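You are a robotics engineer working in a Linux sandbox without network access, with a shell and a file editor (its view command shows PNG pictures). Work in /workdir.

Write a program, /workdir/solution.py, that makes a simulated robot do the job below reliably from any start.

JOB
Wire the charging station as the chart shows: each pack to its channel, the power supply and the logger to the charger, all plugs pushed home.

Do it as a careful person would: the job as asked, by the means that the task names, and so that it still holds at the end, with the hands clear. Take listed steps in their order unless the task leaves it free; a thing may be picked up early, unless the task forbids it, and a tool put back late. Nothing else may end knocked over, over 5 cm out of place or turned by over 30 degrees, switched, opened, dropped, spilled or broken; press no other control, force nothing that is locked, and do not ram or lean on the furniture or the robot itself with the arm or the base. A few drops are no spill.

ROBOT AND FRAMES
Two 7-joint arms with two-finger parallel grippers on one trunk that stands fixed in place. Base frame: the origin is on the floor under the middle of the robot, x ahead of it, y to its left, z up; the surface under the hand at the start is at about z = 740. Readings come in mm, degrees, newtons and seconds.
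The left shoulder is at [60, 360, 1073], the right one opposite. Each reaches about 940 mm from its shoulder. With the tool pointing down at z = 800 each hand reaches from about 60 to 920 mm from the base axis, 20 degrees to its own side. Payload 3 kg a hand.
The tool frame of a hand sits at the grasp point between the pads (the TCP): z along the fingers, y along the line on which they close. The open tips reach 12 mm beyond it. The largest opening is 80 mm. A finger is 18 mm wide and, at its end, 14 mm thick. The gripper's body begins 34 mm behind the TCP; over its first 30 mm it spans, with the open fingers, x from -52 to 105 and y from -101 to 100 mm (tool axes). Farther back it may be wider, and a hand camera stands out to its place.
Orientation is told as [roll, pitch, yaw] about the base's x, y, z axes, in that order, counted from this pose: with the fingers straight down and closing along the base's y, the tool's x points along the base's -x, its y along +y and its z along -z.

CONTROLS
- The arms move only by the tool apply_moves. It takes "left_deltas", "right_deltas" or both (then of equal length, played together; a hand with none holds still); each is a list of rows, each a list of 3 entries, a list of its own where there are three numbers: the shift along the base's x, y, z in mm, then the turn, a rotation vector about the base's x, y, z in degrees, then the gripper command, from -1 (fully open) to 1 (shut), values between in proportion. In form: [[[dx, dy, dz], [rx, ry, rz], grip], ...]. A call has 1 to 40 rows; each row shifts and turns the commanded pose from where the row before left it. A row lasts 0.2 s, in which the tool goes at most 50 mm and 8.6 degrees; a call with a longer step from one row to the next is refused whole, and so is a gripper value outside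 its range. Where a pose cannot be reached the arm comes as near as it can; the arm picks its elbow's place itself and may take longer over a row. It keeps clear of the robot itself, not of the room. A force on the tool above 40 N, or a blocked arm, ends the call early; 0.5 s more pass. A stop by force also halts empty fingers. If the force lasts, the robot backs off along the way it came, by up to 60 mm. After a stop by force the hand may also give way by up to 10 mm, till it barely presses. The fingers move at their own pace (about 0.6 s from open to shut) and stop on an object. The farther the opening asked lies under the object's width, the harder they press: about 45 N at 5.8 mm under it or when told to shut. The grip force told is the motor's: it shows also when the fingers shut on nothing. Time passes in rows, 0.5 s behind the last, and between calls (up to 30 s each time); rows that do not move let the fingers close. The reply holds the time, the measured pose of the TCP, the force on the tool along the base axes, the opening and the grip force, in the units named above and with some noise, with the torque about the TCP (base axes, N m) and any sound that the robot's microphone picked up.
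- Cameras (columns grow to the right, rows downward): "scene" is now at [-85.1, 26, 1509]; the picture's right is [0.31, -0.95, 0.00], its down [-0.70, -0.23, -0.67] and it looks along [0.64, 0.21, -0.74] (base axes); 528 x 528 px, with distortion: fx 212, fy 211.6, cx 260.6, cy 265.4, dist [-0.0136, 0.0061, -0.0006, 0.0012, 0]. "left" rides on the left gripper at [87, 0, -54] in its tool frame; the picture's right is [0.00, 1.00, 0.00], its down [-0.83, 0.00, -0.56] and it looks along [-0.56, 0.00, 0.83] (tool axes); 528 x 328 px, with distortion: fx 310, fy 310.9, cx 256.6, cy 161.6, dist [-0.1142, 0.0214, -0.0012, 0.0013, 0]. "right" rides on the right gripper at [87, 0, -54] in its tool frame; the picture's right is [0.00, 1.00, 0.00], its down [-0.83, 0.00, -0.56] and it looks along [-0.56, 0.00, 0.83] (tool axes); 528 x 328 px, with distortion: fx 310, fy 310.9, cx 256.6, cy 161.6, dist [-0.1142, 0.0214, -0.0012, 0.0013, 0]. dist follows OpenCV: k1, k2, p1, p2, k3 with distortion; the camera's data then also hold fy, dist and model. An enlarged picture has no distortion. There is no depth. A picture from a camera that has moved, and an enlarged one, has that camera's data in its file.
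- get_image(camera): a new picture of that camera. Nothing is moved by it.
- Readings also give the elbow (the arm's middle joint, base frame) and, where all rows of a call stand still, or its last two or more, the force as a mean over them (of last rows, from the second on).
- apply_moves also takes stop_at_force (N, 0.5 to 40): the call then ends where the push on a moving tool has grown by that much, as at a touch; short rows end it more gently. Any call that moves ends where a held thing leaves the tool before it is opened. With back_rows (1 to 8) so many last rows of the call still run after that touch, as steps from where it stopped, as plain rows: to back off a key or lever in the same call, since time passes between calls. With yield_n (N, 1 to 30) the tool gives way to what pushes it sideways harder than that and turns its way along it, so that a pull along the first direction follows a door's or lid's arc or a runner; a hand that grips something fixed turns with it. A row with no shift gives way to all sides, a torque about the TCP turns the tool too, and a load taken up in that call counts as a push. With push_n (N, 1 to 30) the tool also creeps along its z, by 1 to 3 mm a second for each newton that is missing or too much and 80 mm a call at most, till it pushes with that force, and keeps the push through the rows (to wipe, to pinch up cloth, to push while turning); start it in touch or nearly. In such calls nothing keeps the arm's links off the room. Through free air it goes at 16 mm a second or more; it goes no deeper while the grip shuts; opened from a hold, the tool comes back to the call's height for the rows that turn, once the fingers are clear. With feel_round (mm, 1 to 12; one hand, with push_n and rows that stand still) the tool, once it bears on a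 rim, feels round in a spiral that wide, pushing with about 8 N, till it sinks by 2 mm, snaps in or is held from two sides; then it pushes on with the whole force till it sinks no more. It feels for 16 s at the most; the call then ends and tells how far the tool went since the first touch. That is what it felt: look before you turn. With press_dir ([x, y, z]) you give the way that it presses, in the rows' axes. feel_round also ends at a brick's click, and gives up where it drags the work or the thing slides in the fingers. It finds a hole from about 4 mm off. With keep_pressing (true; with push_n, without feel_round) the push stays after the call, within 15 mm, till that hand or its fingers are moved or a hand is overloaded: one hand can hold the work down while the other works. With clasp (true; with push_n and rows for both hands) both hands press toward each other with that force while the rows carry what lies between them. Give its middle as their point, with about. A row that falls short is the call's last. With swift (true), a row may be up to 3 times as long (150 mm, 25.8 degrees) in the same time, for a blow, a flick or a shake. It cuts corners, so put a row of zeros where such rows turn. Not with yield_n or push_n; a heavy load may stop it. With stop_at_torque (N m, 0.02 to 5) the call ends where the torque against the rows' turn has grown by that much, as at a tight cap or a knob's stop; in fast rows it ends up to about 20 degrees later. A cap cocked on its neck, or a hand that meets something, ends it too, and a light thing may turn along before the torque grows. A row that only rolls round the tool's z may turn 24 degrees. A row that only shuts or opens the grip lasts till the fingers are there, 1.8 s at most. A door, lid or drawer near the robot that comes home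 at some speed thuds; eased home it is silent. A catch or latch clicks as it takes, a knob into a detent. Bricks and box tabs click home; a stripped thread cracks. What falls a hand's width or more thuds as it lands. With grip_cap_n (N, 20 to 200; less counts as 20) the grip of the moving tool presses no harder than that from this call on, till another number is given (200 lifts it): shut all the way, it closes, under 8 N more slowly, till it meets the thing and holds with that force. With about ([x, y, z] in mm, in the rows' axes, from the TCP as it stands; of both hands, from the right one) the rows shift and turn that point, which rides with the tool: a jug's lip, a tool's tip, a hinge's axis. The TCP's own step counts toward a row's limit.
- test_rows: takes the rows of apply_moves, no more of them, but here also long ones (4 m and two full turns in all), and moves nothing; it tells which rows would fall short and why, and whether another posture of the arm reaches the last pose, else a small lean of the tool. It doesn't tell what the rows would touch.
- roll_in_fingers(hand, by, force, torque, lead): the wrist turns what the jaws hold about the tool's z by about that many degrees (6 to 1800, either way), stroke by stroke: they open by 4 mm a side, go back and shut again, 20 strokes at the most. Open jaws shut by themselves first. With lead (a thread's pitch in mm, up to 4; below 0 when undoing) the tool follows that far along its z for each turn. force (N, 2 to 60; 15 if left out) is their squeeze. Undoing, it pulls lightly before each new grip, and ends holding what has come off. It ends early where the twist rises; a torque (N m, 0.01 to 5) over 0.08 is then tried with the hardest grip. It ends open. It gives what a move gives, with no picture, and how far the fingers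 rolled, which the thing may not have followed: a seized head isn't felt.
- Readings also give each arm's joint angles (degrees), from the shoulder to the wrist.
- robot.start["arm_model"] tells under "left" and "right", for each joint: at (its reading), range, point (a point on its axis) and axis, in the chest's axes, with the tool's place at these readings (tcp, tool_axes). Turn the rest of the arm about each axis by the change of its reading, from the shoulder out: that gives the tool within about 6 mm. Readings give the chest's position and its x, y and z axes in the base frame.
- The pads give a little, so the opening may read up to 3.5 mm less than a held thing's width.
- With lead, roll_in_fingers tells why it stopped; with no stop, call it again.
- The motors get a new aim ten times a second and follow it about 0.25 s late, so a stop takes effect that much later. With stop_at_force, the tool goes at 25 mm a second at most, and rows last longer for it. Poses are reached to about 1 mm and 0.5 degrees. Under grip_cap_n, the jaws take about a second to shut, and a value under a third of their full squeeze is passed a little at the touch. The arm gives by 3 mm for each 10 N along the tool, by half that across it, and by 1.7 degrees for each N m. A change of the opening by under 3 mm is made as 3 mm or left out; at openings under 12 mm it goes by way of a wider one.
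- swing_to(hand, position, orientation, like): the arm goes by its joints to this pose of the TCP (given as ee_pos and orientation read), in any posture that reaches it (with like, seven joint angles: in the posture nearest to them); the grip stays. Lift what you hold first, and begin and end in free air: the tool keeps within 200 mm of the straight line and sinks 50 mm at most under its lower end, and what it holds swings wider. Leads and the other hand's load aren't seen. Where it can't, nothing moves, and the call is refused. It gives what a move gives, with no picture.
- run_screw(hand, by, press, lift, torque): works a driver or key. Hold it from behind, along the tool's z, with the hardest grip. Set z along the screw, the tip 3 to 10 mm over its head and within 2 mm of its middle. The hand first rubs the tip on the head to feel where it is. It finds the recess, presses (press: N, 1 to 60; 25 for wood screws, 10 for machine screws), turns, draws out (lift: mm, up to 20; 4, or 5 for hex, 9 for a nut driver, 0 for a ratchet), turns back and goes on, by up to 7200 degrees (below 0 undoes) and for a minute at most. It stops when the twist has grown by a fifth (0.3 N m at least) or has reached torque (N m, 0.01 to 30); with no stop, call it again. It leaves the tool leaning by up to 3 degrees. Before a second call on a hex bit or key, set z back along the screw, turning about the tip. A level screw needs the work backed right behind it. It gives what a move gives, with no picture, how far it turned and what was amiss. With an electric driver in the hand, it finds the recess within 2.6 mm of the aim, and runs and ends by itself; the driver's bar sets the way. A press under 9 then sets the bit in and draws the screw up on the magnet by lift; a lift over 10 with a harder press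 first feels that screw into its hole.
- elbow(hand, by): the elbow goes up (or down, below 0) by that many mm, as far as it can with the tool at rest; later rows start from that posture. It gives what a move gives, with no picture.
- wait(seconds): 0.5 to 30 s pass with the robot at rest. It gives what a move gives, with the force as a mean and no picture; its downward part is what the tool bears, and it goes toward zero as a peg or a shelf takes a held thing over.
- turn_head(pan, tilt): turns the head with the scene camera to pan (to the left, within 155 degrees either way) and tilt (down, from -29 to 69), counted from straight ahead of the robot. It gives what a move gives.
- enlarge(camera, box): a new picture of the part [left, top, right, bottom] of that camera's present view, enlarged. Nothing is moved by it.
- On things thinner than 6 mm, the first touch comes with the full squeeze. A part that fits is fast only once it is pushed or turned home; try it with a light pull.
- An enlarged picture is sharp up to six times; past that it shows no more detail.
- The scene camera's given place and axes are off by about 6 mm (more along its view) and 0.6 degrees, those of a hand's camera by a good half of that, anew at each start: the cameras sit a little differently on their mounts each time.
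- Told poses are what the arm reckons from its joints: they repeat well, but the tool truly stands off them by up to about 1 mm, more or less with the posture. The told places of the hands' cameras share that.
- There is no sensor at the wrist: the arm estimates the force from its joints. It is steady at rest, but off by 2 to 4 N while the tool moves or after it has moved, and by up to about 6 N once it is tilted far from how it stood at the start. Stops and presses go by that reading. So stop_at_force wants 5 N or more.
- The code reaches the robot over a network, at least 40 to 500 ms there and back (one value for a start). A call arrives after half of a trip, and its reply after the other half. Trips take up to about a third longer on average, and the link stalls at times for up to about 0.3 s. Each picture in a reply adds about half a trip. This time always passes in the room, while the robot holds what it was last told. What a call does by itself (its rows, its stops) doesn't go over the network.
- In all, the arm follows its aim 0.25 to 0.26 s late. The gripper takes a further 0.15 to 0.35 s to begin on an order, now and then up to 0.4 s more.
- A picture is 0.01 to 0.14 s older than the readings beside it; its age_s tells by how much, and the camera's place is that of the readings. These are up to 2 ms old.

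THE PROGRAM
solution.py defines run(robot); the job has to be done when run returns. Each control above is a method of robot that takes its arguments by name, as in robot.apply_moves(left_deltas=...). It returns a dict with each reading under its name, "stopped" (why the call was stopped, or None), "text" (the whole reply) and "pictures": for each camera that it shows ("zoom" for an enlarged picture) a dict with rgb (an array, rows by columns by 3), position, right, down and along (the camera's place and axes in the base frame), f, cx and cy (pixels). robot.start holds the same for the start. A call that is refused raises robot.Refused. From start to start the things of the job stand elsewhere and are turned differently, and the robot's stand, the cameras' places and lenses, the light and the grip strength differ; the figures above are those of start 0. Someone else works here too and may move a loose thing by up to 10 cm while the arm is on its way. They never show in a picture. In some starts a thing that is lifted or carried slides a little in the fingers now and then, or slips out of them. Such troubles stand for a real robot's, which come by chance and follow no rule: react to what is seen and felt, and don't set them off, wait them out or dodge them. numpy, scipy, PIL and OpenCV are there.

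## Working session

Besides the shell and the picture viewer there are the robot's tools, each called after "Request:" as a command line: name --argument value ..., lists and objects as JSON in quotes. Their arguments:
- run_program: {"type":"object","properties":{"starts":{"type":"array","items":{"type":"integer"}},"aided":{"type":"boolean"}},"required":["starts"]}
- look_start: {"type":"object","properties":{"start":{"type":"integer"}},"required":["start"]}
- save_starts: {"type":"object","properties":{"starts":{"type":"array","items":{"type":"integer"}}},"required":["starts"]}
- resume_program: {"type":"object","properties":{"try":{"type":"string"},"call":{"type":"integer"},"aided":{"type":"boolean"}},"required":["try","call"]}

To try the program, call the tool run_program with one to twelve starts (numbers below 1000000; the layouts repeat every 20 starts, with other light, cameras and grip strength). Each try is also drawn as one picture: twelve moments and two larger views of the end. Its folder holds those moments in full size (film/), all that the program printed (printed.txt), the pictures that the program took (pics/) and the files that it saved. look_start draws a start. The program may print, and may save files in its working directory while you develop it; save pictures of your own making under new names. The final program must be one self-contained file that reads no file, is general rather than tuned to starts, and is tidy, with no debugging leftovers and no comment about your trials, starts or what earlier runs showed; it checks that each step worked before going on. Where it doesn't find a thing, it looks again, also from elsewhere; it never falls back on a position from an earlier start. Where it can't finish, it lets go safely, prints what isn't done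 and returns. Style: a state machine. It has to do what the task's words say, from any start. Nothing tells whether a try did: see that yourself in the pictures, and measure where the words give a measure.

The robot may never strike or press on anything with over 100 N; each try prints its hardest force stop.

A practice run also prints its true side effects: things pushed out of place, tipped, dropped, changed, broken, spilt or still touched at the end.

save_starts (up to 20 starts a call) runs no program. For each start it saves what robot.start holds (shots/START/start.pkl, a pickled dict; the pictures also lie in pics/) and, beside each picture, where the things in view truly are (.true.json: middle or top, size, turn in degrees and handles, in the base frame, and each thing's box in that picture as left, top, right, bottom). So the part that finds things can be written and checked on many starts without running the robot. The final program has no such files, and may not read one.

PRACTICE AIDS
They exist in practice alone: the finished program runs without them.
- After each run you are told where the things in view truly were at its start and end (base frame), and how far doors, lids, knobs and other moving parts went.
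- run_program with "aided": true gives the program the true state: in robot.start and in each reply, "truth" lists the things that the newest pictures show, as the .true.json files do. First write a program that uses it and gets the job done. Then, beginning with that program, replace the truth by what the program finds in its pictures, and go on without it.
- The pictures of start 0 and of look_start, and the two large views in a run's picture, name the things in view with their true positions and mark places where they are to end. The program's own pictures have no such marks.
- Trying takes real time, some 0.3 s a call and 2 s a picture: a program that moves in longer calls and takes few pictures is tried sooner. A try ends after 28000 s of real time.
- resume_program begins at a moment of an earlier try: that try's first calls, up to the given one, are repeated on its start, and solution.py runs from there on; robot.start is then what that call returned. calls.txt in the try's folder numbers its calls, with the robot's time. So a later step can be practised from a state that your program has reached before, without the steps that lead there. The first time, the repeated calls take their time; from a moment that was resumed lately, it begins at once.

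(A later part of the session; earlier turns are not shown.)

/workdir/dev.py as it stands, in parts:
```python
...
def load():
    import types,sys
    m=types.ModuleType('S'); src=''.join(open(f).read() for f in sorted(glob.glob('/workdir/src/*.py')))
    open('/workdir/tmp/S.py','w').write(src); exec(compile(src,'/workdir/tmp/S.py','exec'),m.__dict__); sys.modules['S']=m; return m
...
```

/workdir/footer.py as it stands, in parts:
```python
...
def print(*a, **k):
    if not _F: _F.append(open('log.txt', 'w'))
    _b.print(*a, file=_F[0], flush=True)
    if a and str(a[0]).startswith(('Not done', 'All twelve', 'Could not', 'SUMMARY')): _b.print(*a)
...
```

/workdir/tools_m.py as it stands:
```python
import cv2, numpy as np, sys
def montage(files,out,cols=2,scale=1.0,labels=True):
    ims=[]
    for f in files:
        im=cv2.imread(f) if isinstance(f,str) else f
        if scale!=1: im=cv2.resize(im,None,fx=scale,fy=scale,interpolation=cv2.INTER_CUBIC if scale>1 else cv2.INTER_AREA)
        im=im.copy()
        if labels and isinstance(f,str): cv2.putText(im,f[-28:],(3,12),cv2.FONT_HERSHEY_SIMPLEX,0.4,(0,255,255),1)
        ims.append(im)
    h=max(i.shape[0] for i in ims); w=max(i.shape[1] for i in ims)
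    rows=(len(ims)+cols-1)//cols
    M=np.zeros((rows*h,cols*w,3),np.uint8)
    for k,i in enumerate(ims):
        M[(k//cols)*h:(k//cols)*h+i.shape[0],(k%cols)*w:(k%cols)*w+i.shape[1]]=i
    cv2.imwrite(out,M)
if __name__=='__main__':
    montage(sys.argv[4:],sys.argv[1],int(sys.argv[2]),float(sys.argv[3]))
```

View /workdir/tmp/m.png

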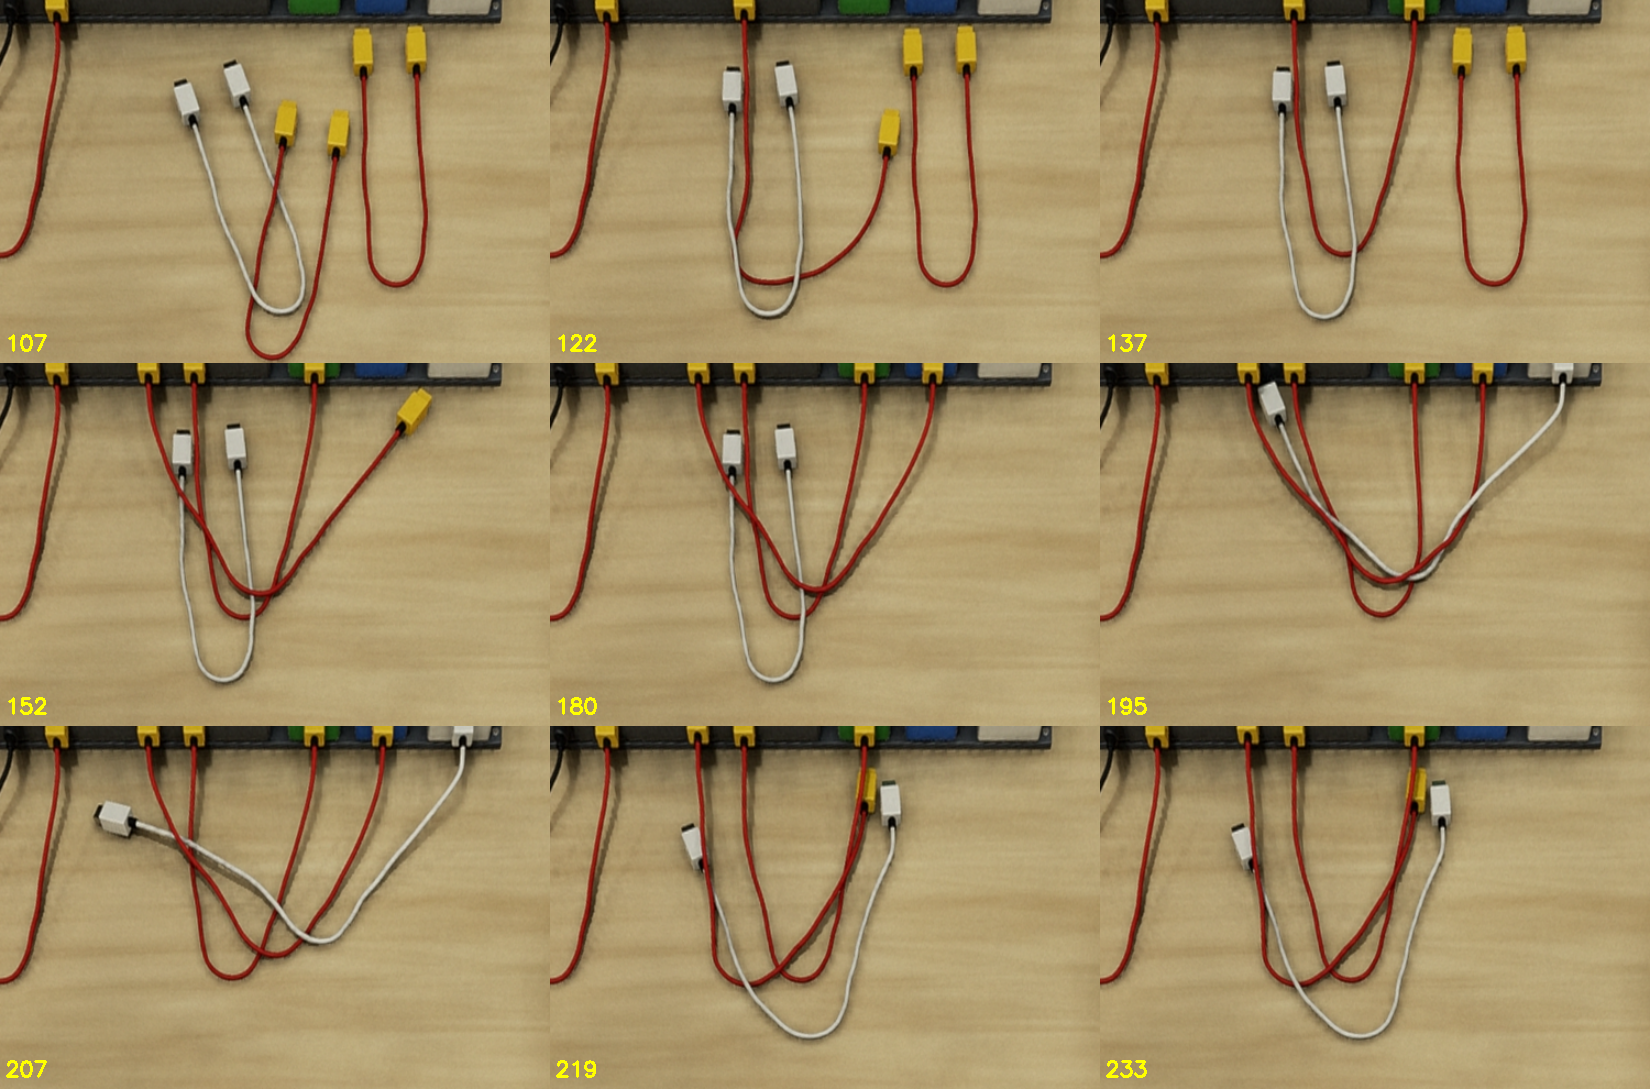

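```bash
cd /workdir && f(){ sed -n "/CHOOSE @c$2\$/,/SURVEY/p" runs/014_start$1/log.txt | grep -v "^    0a\|^    rank\|^[A-Z]* @" | sed "s/stopped in row \([0-9]*\) (.*asked; the/STOP\1/" | cut -c1-170; }; f 40 207; f 40 382; f 44 237; f 40 424; f 40 460; f 41 35; python3 show.py 014_40 207 382 424 460 479 498;  cp tmp/m.png tmp/m1.png; python3 show.py 014_44 219 237 250 272
```

```text
    -> 4b white PULL goal 8 left cost 15.7 [-124.  -112.8   12.4] yaw 49 tilt -0 open 13 [-158.6  -92.8   12.4]  
   c208 t424.0 l n15 [-124.4 -113.6   76.6] y49 p-0.1 w 13.0 F [1.2, 1.0, 2.5]   
   c210 t428.1 l n15 [-128.9 -108.2   18.3] y49 p-0.1 w 13.0 F [-0.4, 1.5, 2.0] {'stop_at_force': 8}  
   c211 t430.6 l n12 [-128.7 -108.2   12.3] y49 p0.3 w 13.0 F [0.4, 0.8, 3.1] {'stop_at_force': 6} STOP9 commanded pose now lies on the row's line, as far along as the to
   c212 t432.1 l n2 [-128.7 -108.3   12.3] y49 p0.3 w 2.5 F [0.4, 0.6, 2.6]   
   c213 t433.4 l n3 [-128.9 -108.4   14.9] y49 p0.3 w 2.5 F [0.5, 1.0, 0.9]   
   c214 t439.3 l n26 [-157.8  -92.9   20.8] y35 p-0.2 w 2.5 F [0.8, 0.0, 3.2] {'stop_at_force': 6}  
   c215 t440.8 l n2 [-157.8  -93.    20.7] y35 p-0.2 w 12.6 F [1.1, 0.3, 3.2]   
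    -> 1b yellow PULL goal 10 right cost 13.3 [ -94.4 -200.6   12.4] yaw -5 tilt -0 open 13 [-146.5 -170.8   12.4]  
   c383 t824.4 r n14 [ -95.4 -200.1   75.8] y-5 p0.3 w 13.2 F [0.5, 0.0, 0.0]   
   c385 t828.3 r n14 [ -93.8 -200.4   18.7] y-5 p-0.4 w 13.2 F [-1.7, 1.7, -1.0] {'stop_at_force': 8}  
   c386 t831.1 r n13 [ -94.5 -200.3   13.3] y-5 p0.1 w 13.2 F [-0.7, 0.0, -0.8] {'stop_at_force': 6} STOP11 commanded pose now lies on the row's line, as far along as the
   c387 t832.7 r n2 [ -94.5 -200.3   13.4] y-5 p0.1 w 1.9 F [-1.1, 0.3, -0.9]   
   c388 t834.0 r n3 [ -94.5 -200.6   16. ] y-5 p0.1 w 1.9 F [0.0, -0.1, -0.9]   
   c389 t842.8 r n40 [-146.2 -170.7   20.1] y-3 p0.1 w 1.9 F [-1.1, 1.3, -1.0] {'stop_at_force': 6}  
   c390 t843.9 r n2 [-147.5 -170.2   20.7] y-3 p0.1 w 1.9 F [0.0, 1.5, 0.1] {'stop_at_force': 6}  
   c391 t845.2 r n2 [-147.4 -170.1   20.6] y-3 p0.1 w 13.0 F [-0.2, 1.9, 0.0]   
    -> 4a white PULL goal 8 right cost 15.5 [ -99.1 -106.9   12.4] yaw 49 tilt -0 open 13 [-127.7 -208.    12.4]  
   c238 t430.2 r n14 [ -99.9 -107.4   75.2] y49 p0.1 w 13.2 F [-0.1, -0.1, 0.1]   
   c240 t433.7 r n14 [-100.8 -105.3   18. ] y49 p0.1 w 13.2 F [1.0, 0.0, 1.4] {'stop_at_force': 8}  
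   c241 t436.3 r n12 [-100.8 -104.9   12.6] y49 p0.1 w 13.2 F [1.3, 0.2, 2.1] {'stop_at_force': 6} STOP10 commanded pose now lies on the row's line, as far along as the t
   c242 t437.9 r n2 [-100.7 -104.8   12.6] y49 p0.1 w 2.4 F [1.2, 0.2, 2.1]   
   c243 t439.1 r n3 [-100.8 -105.2   15.5] y49 p0.1 w 2.4 F [1.0, -0.1, 0.9]   
   c244 t447.6 r n40 [-115.3 -159.3   20.1] y41 p-0.2 w 2.4 F [-0.1, 0.8, 1.0] {'stop_at_force': 6}  
   c245 t454.6 r n32 [-127.2 -205.9   20.4] y34 p-0.1 w 2.4 F [0.5, 0.6, 1.2] {'stop_at_force': 6}  
   c246 t456.0 r n2 [-127.2 -205.7   20.4] y34 p-0.1 w 13.2 F [-0.2, 0.7, 1.0]   
    -> 4b white PLUG_IN goal 8 left cost 4.0 [-120.8 -109.8   14.9] yaw -20 tilt 15 open 39   ENTRY [0. 0. 0.]
   c425 t922.6 l n15 [-119.9 -109.4   86.4] y22 p-8.0 w 39.0 F [-1.7, 1.2, -0.3]   
   c427 t925.3 l n8 [-121.6 -110.1   76.5] y-20 p-15.0 w 39.0 F [0.3, -0.3, 1.6]   
    near white [-118.7 -110.6   10.5] 1 shift [-5.9 -1.3] -3 q 1 RAISED pitch -2 z 10
   c429 t928.7 l n2 [-121.6 -110.1   76.5] y-20 p-15.0 w 0.0 F [0.1, -0.2, 1.8]   
   c430 t932.0 l n13 [-127.5 -110.5   32.3] y-23 p-16.8 w 0.0 F [0.5, 0.7, 4.1] {'stop_at_force': 8}  
   c431 t933.5 l n2 [-127.5 -110.5   32.3] y-23 p-16.8 w 39.0 F [0.4, 0.7, 4.1]   
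   c432 t935.2 l n5 [-126.7 -111.6   19.2] y-23 p-16.8 w 39.0 F [0.3, 2.1, 2.0] {'stop_at_force': 8}  
   c433 t936.7 l n2 [-126.7 -111.6   19.3] y-24 p-16.8 w 11.2 F [0.0, 1.3, 2.3]   
LAY_DOWN @c433
   c434 t939.1 l n8 [-118.2 -119.7   61.7] y0 p-15.1 w 11.2 F [0.9, -0.2, 1.5]   
   c435 t942.1 l n11 [-117.7 -119.7   19.6] y0 p-15.1 w 11.2 F [1.0, 2.3, 2.6] {'stop_at_force': 8} STOP11 commanded pose now lies on the row's line, as far along as the 
   c436 t943.4 l n2 [-117.7 -119.8   19.5] y0 p-15.1 w 21.1 F [0.4, 1.1, 1.9]   
   c437 t944.5 l n2 [-117.6 -120.    27.8] y0 p-15.1 w 21.1 F [1.8, 1.0, 1.2]   
   c438 t946.0 l n2 [-117.7 -120.1   27.8] y0 p-15.1 w 48.1 F [1.7, 1.0, 1.3]   
   c439 t948.3 l n8 [-117.7  -85.7   27.9] y0 p-15.1 w 48.1 F [-0.2, -1.3, 0.5] {'stop_at_force': 8}  
    -> 4b white PLUG_IN goal 8 left cost 4.4 [-119.1 -103.8   14.9] yaw -11 tilt 15 open 29   ENTRY [0. 0. 0.]
   c461 t997.4 l n15 [-119.5 -104.4   85.4] y31 p-8.0 w 29.2 F [-1.2, -0.6, 2.0]   
   c463 t1000.1 l n8 [-118.7 -103.3   76. ] y-11 p-15.0 w 29.2 F [1.2, 0.9, 1.2]   
    near white [-118.3 -103.8   11. ] 4 shift [-7.2 -0.7] -2 q 1 RAISED pitch 6 z 11
   c465 t1002.6 l n2 [-118.6 -103.3   76. ] y-11 p-15.0 w 0.0 F [1.0, 0.8, 1.7]   
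   c466 t1006.0 l n13 [-125.2 -104.1   32.7] y-12 p-9.0 w 0.0 F [0.7, 1.9, 4.5] {'stop_at_force': 8}  
   c467 t1007.5 l n2 [-125.2 -104.1   32.7] y-12 p-9.0 w 28.9 F [0.8, 1.8, 4.4]   
   c468 t1009.2 l n5 [-124.9 -104.5   21.3] y-12 p-9.5 w 28.9 F [1.8, 1.1, 2.8] {'stop_at_force': 8}  
   c469 t1010.7 l n2 [-125.  -104.5   21.3] y-12 p-9.5 w 11.1 F [1.7, 1.0, 2.4]   
LAY_DOWN @c469
   c470 t1012.5 l n5 [-108.5  -99.9   62.6] y-0 p-15.1 w 11.1 F [-2.2, -0.5, 4.1]   
   c471 t1015.5 l n11 [-108.6  -99.8   19.8] y-0 p-15.0 w 11.1 F [1.1, 0.6, 3.6] {'stop_at_force': 8} STOP11 commanded pose now lies on the row's line, as far along as th
   c472 t1016.7 l n2 [-108.6  -99.8   19.8] y-0 p-15.0 w 21.0 F [0.5, 0.1, 3.3]   
   c473 t1017.9 l n2 [-108.7 -100.1   27.8] y-0 p-15.0 w 21.0 F [-0.6, 1.5, 0.9]   
   c474 t1019.4 l n2 [-108.7 -100.1   27.9] y-0 p-15.0 w 48.0 F [-0.8, 1.5, 0.9]   
   c475 t1021.7 l n8 [-108.3  -65.8   27.7] y-0 p-15.0 w 48.0 F [-0.8, -0.3, 2.1] {'stop_at_force': 8}  
    -> 4a white PLUG_IN goal 11 right cost 4.7 [-33.4 -66.   16.4] yaw 12 tilt 21 open 40   
   c36 t53.7 r n17 [-43.7 -84.1  92.4] y52 p-7.5 w 40.1 F [-0.1, 0.4, 1.5]   ['right hand out of reach, approached as far as the arm can: row 16 (row 16: the arm is stret
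APPROACH: the right hand did not get there
   c37 t58.2 r n17 [-359.6 -595.5  290.4] y-0 p-0.0 w 40.1 F [1.2, 1.5, 0.6]   
```

View /workdir/tmp/m1.png

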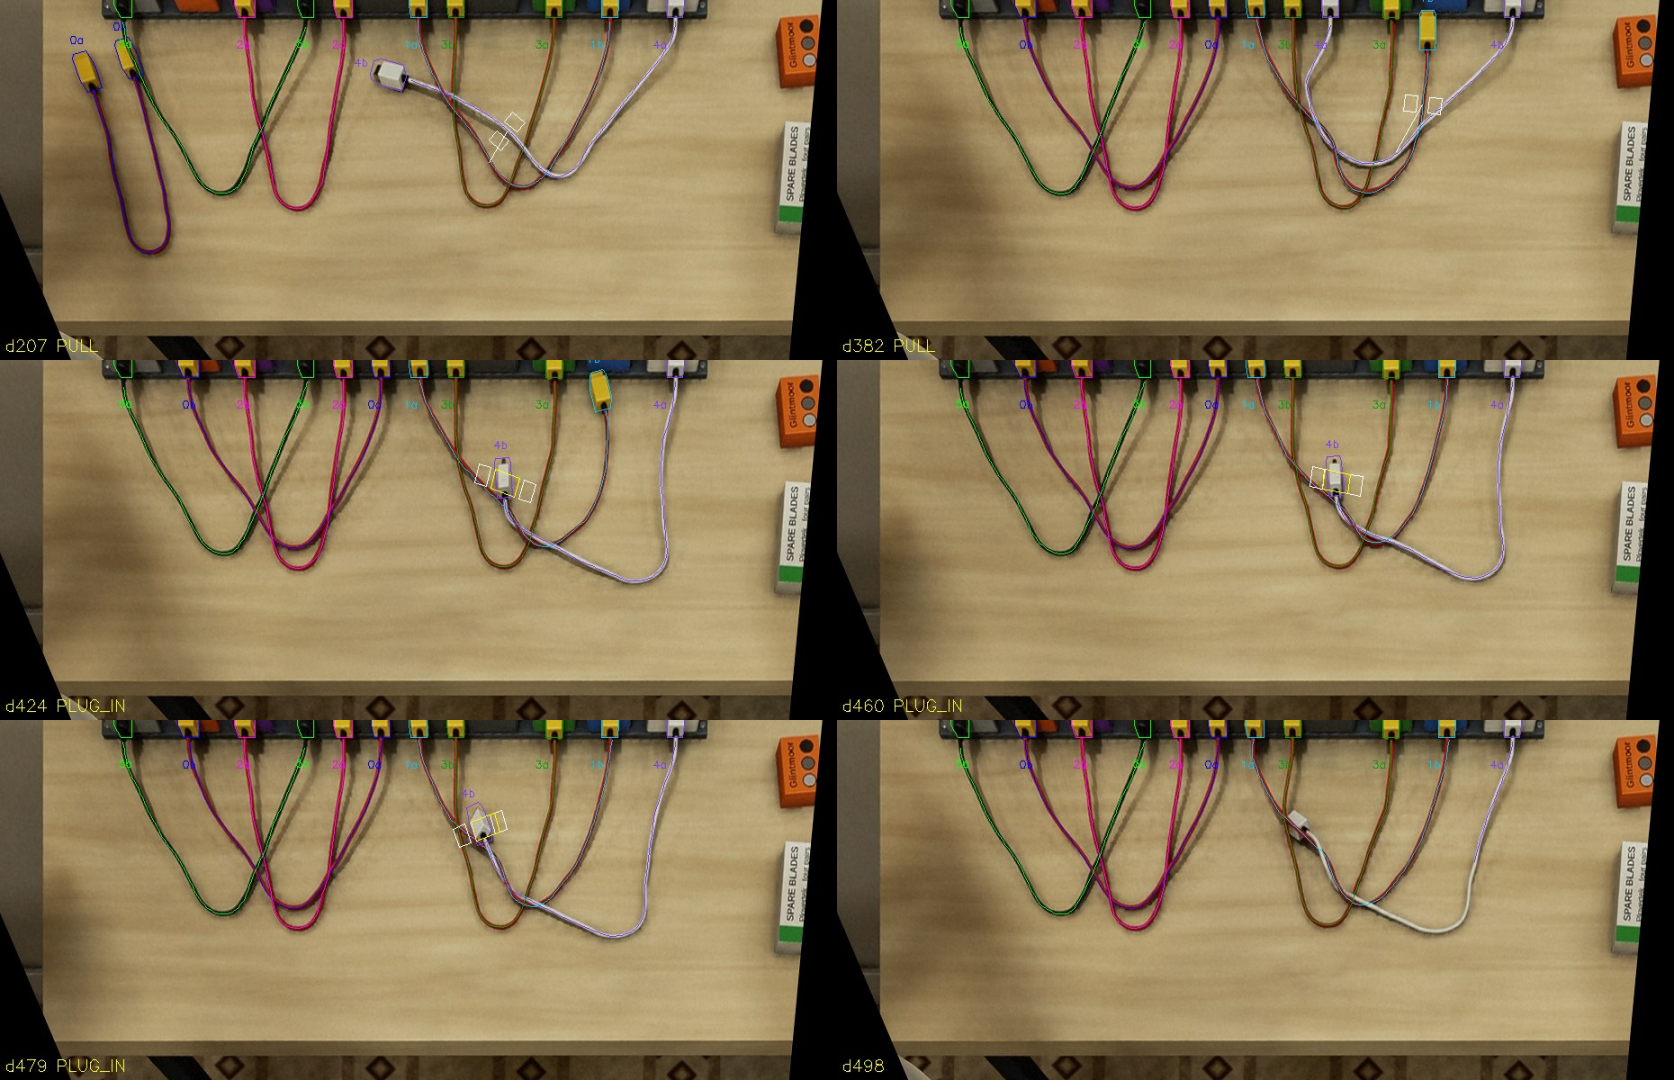

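View /workdir/tmp/m.png

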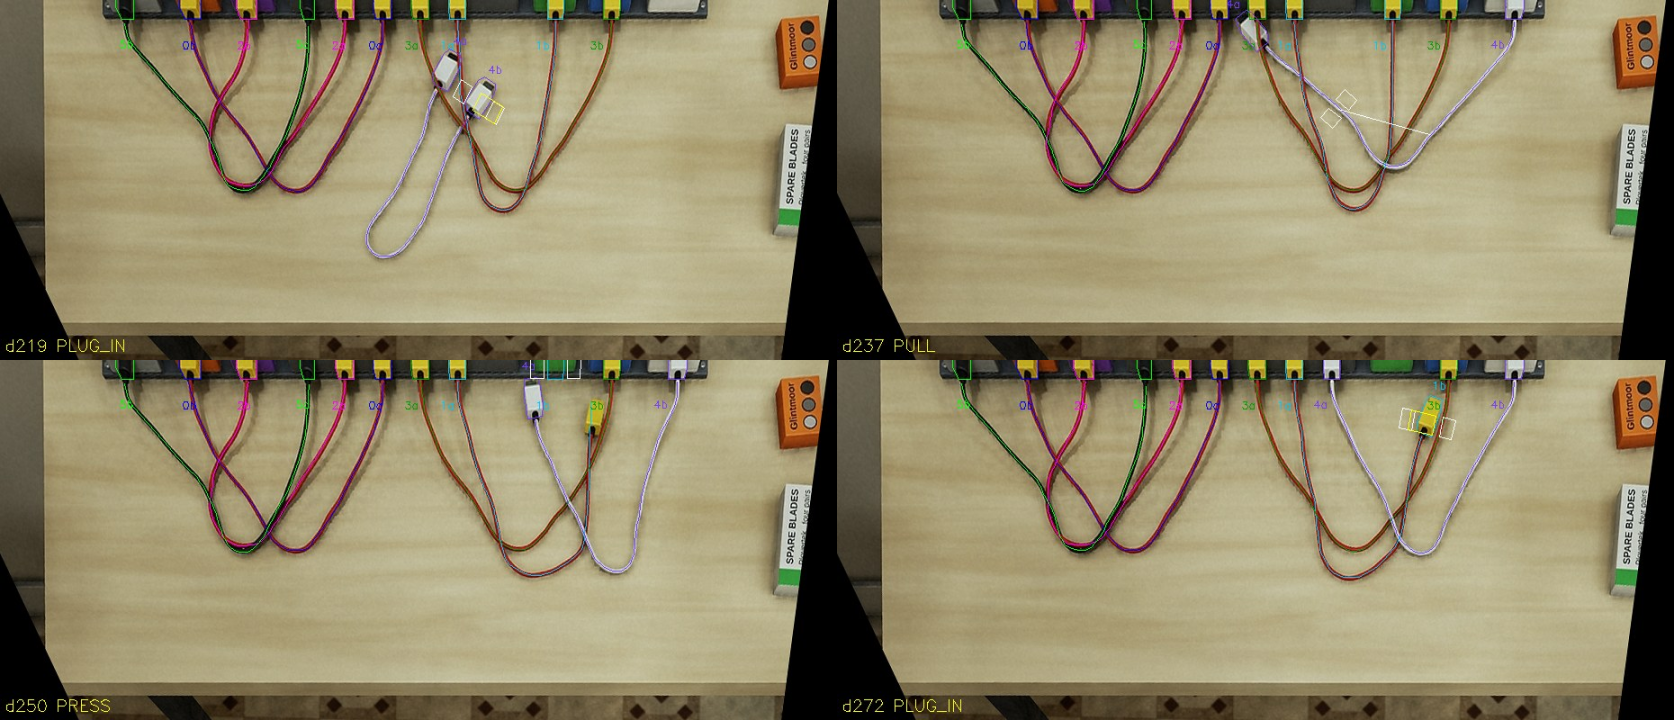

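```bash
cd /workdir && grep -h "^   c24[6-9] " runs/014_start44/log.txt | cut -c1-250; grep -h "^   c21[5-7] \|^   c39[1-3] " runs/014_start40/log.txt | cut -c1-250; cp solution.py old/sol_014.py; cat > solution.py <<'EOF'
import numpy as np
def run(robot):
    h='right'
    def mv(dz,n,g):
        r=robot.apply_moves(**{h+'_deltas':[[[0,0,dz/n],[0,0,0],g]]*n+[[[0,0,0],[0,0,0],g]]*2})
        print(r[h+'_ee_pos'],r[h+'_width'],r[h+'_wrist_force'],[l for l in r['text'].splitlines() if l.startswith('heard')])
        robot.get_image(camera=h)
    g=1-13/40
    mv(0,1,g); mv(32,4,g); mv(40,2,g); mv(30,2,g); mv(0,1,0); mv(0,1,-1)
EOF
```

```text
   c246 t456.0 r n2 [-127.2 -205.7   20.4] y34 p-0.1 w 13.2 F [-0.2, 0.7, 1.0]   
   c247 t457.5 r n5 [-127.5 -206.    52.3] y34 p-0.1 w 13.2 F [1.1, 0.7, -0.6]   
   c248 t460.5 r n12 [-261.  -544.6  289.9] y-0 p0.1 w 13.2 F [-0.3, 0.6, 1.0]   ['heard: pop']
   c215 t440.8 l n2 [-157.8  -93.    20.7] y35 p-0.2 w 12.6 F [1.1, 0.3, 3.2]   
   c216 t442.6 l n5 [-158.1  -92.9   52. ] y35 p-0.2 w 12.6 F [0.7, 0.9, 1.2]   
   c217 t446.3 l n15 [-290.4  394.8  289.6] y-0 p-0.3 w 12.6 F [-0.9, 0.5, 2.8]   ['heard: pop, pop']
   c391 t845.2 r n2 [-147.4 -170.1   20.6] y-3 p0.1 w 13.0 F [-0.2, 1.9, 0.0]   
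   c392 t846.9 r n5 [-147.5 -170.1   52.1] y-3 p0.1 w 13.0 F [-1.5, -0.1, -1.7]   
   c393 t850.4 r n14 [-310.6 -594.5  291.5] y0 p-0.1 w 13.0 F [-0.4, 2.9, -0.5]   ['heard: pop, pop']
```

Request:
resume_program --try "014_start44" --call 246

```text
start 44: the program ran to its end; ended at 466 s after 12 calls; force stops 0; side effects: none; picture: runs/015_start44/film.png
truly, at the start (base frame, mm): black power lead middle [481.0, 204.0, 743.0]; black power plug middle [597.0, 165.0, 746.0], turned -114.0 degrees; black power plug middle [575.0, 122.0, 746.0], turned -117.0 degrees; red charging lead middle [507.0, 438.0, 743.0]; yellow charging plug middle [630.0, 443.0, 746.0], turned -99.0 degrees; yellow charging plug middle [623.0, 396.0, 746.0], turned -99.0 degrees; red charging lead middle [548.0, 221.0, 744.0]; yellow charging plug middle [651.0, 288.0, 746.0], turned -69.0 degrees; yellow charging plug middle [668.0, 243.0, 746.0], turned -67.0 degrees; red charging lead middle [548.0, -15.0, 743.0]; yellow charging plug middle [670.0, -15.0, 746.0], turned -101.0 degrees; yellow charging plug middle [661.0, -62.0, 746.0], turned -101.0 degrees; red charging lead middle [445.0, -175.0, 743.0]; yellow charging plug middle [552.0, -115.0, 746.0], turned -72.0 degrees; yellow charging plug middle [567.0, -161.0, 746.0], turned -72.0 degrees; white data lead middle [517.0, 117.0, 743.0]
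truly, at the end (base frame, mm): black power lead middle [584.0, 311.0, 756.0]; black power plug middle [692.0, 420.0, 772.0], turned -90.0 degrees; black power plug middle [692.0, 225.0, 772.0], turned -90.0 degrees; red charging lead middle [582.0, 248.0, 756.0]; yellow charging plug middle [691.0, 350.0, 772.0], turned -90.0 degrees; yellow charging plug middle [691.0, 145.0, 772.0], turned -90.0 degrees; red charging lead middle [586.0, 276.0, 754.0]; yellow charging plug middle [691.0, 290.0, 772.0], turned -90.0 degrees; yellow charging plug middle [691.0, 185.0, 772.0], turned -91.0 degrees; red charging lead middle [582.0, 1.0, 755.0]; yellow charging plug middle [691.0, 105.0, 772.0], turned -90.0 degrees; yellow charging plug middle [691.0, -100.0, 772.0], turned -90.0 degrees; red charging lead middle [575.0, -3.0, 756.0]; yellow charging plug middle [691.0, 65.0, 772.0], turned -90.0 degrees; yellow charging plug middle [691.0, -40.0, 772.0], turned -90.0 degrees; white data lead middle [564.0, -101.0, 750.0]
[572.6, -80.8, 759.7] 13.2 [-0.2, 0.7, 1.0] []
[572.4, -81.0, 792.2] 13.2 [1.3, 0.6, 0.1] []
[572.4, -81.0, 832.0] 13.2 [0.8, 0.4, -0.6] []
[572.2, -80.7, 861.9] 13.2 [0.8, 0.2, 0.2] []
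[572.3, -80.7, 861.9] 40.0 [0.8, 0.2, 0.1] []
[572.2, -80.7, 861.8] 80.0 [0.7, 0.2, 0.2] []
```

```bash
cd /workdir && ls runs/015_start44/pics/*right.png | tail -6 | xargs python3 tools_m.py tmp/m.png 3 1.0
```

```text
(no output)
```

View /workdir/tmp/m.png

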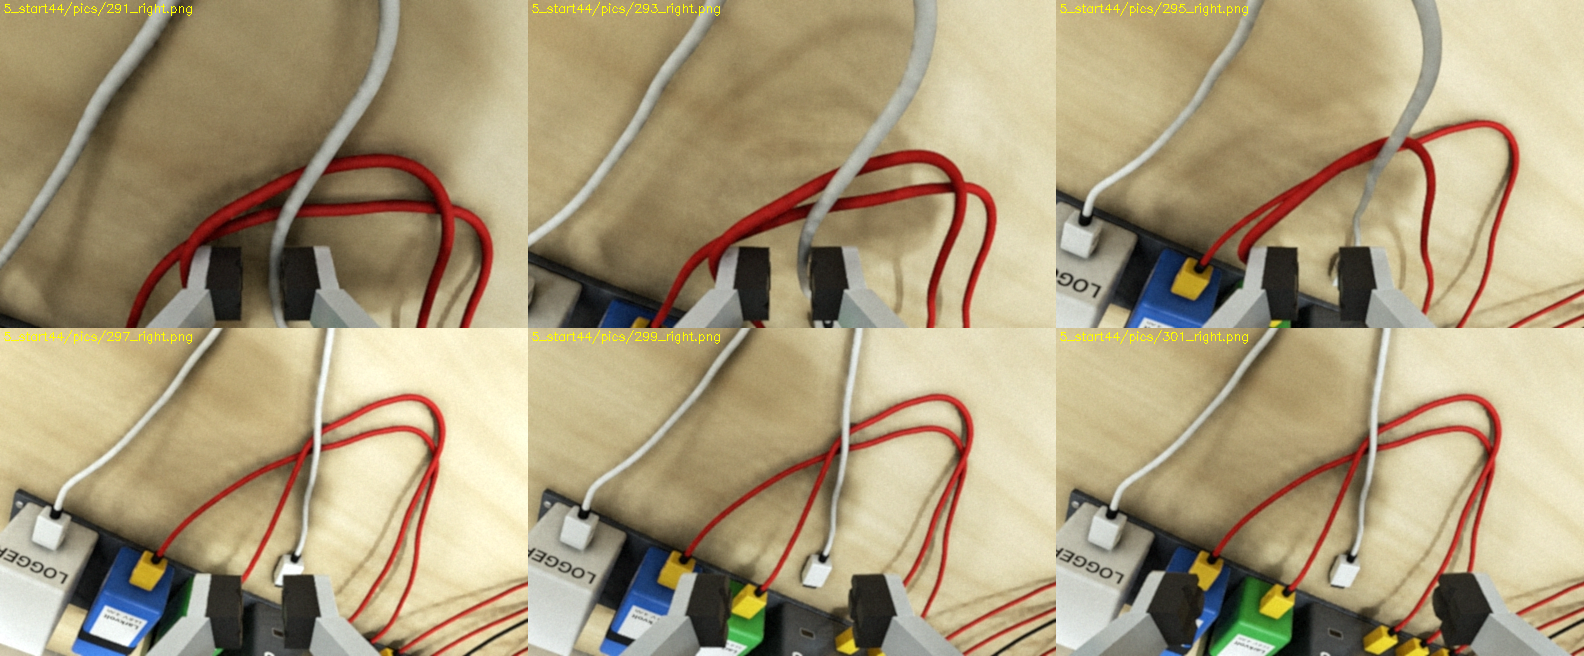

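```bash
cd /workdir && cat > t13b.py <<'EOF'
import glob,pickle,re,numpy as np
np.set_printoptions(precision=2,suppress=True,linewidth=170)
rows=[]
for d in sorted(glob.glob('runs/01[1-9]_*')):
    try: st=pickle.load(open(d+'/states.pkl','rb'))
    except Exception: continue
    ks=sorted(st)
    for a,b in zip(ks,ks[1:]):
        A,B=st[a]['plugs'],st[b]['plugs']
        for i,(p,q) in enumerate(zip(A,B)):
            m=p.get('mate',i^1)
            if p['socket'] is None and q['socket'] is not None and A[m]['socket'] is None and B[m]['socket'] is None and B[m]['seen'] and A[m]['seen']:
                yaw=lambda P:np.degrees(np.arctan2(P['pose'][1][1,0],P['pose'][1][0,0]))
                s=np.sign(p['pose'][0][1]-A[m]['pose'][0][1]); mv=q['pose'][0]-p['pose'][0]; dm=B[m]['pose'][0]-A[m]['pose'][0]
                rows.append([mv[0],s*mv[1],A[m]['pose'][0][0],dm[0],s*dm[1],s*(yaw(B[m])-yaw(A[m])),s*yaw(B[m]),B[m]['pose'][0][0]])
R=np.array(rows); print(len(R))
print('fwd, outward bins: n, mate dx(mean,sd), dy, yaw after, x after')
for f in((0,50),(50,90),(90,170)):
  for o in((-300,0),(0,70),(70,150),(150,220),(220,400)):
    k=(R[:,0]>=f[0])&(R[:,0]<f[1])&(R[:,1]>=o[0])&(R[:,1]<o[1])
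    if k.any(): print(f,o,k.sum(),*['%5.0f±%-3.0f'%(R[k,c].mean(),R[k,c].std()) for c in(3,4,6,7)])
EOF
python3 t13b.py; cat t6.py
```

```text
99
fwd, outward bins: n, mate dx(mean,sd), dy, yaw after, x after
(0, 50) (-300, 0) 1    -2±0       0±0      14±0     -19±0  
(0, 50) (0, 70) 12    -1±10     -1±8       2±16    -40±13 
(0, 50) (70, 150) 5     0±0      -1±2      -5±19    -36±16 
(0, 50) (150, 220) 9    16±17     -5±6     -30±14    -25±13 
(0, 50) (220, 400) 6   -53±42     50±34    -39±12    -75±38 
(50, 90) (-300, 0) 1    15±0     -22±0      -3±0     -95±0  
(50, 90) (0, 70) 4     1±4      -0±3     -19±24    -89±19 
(50, 90) (70, 150) 4     1±1      -0±1     -14±24    -65±31 
(50, 90) (150, 220) 15    12±21     -5±16    -45±10    -61±36 
(50, 90) (220, 400) 6    -2±10     12±14    -62±5     -94±20 
(90, 170) (-300, 0) 6    21±27    -17±19      2±19    -82±28 
(90, 170) (0, 70) 6    14±11    -12±9     -14±23    -98±20 
(90, 170) (70, 150) 4     6±2      -7±8     -43±7    -126±4  
(90, 170) (150, 220) 7     4±3      -1±2     -57±10   -112±21 
(90, 170) (220, 400) 11   -12±14     13±10    -55±12   -131±19 
from dev import *
import sys,os,types
os.makedirs('tmp/o',exist_ok=True); 
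F=pickle.load(open('tmp/frames.pkl','rb'))
S=types.ModuleType('S'); exec(compile(open('solution.py').read(),'/workdir/solution.py','exec'),S.__dict__)
S.Arm.park = lambda s: None
data={s:coll(s) for s in map(int,sys.argv[1:])}
os.chdir('tmp/o')
for s,L in data.items():
    f=F[s]; fr=S.Pose(f[0],f[1]); vs=[S.View(pic(L[n])).seen_from(fr,S.Pose(f[2],f[3])) for n in('t0','t1')]
    R=types.SimpleNamespace(start={},Refused=Exception); job=S.Job(S._Proxy(R)); S._JOB[0]=job; job.link.robot.n=s
    for a in job.arms: a.frame=fr
    job.partner={a:b for p in[(2,4),(1,5),(10,6),(9,7),(0,3),(11,8)] for a,b in(p,p[::-1])}
    t=time.time(); job.table=S.TableMap(vs,(-380,20),(-480,450),1.0)
    for kind in S.PLUG_SIZE:
        S.match_plugs(job.table,[p for p in job.plugs if p.kind==kind])
    S.sort_layers(job.table,job.plugs)
    S.raise_cords(job.table,job.plugs); t1=time.time()
    job.choose(); print('   time %.1f %.1f'%(t1-t,time.time()-t1), [p.goal for p in job.plugs])
```

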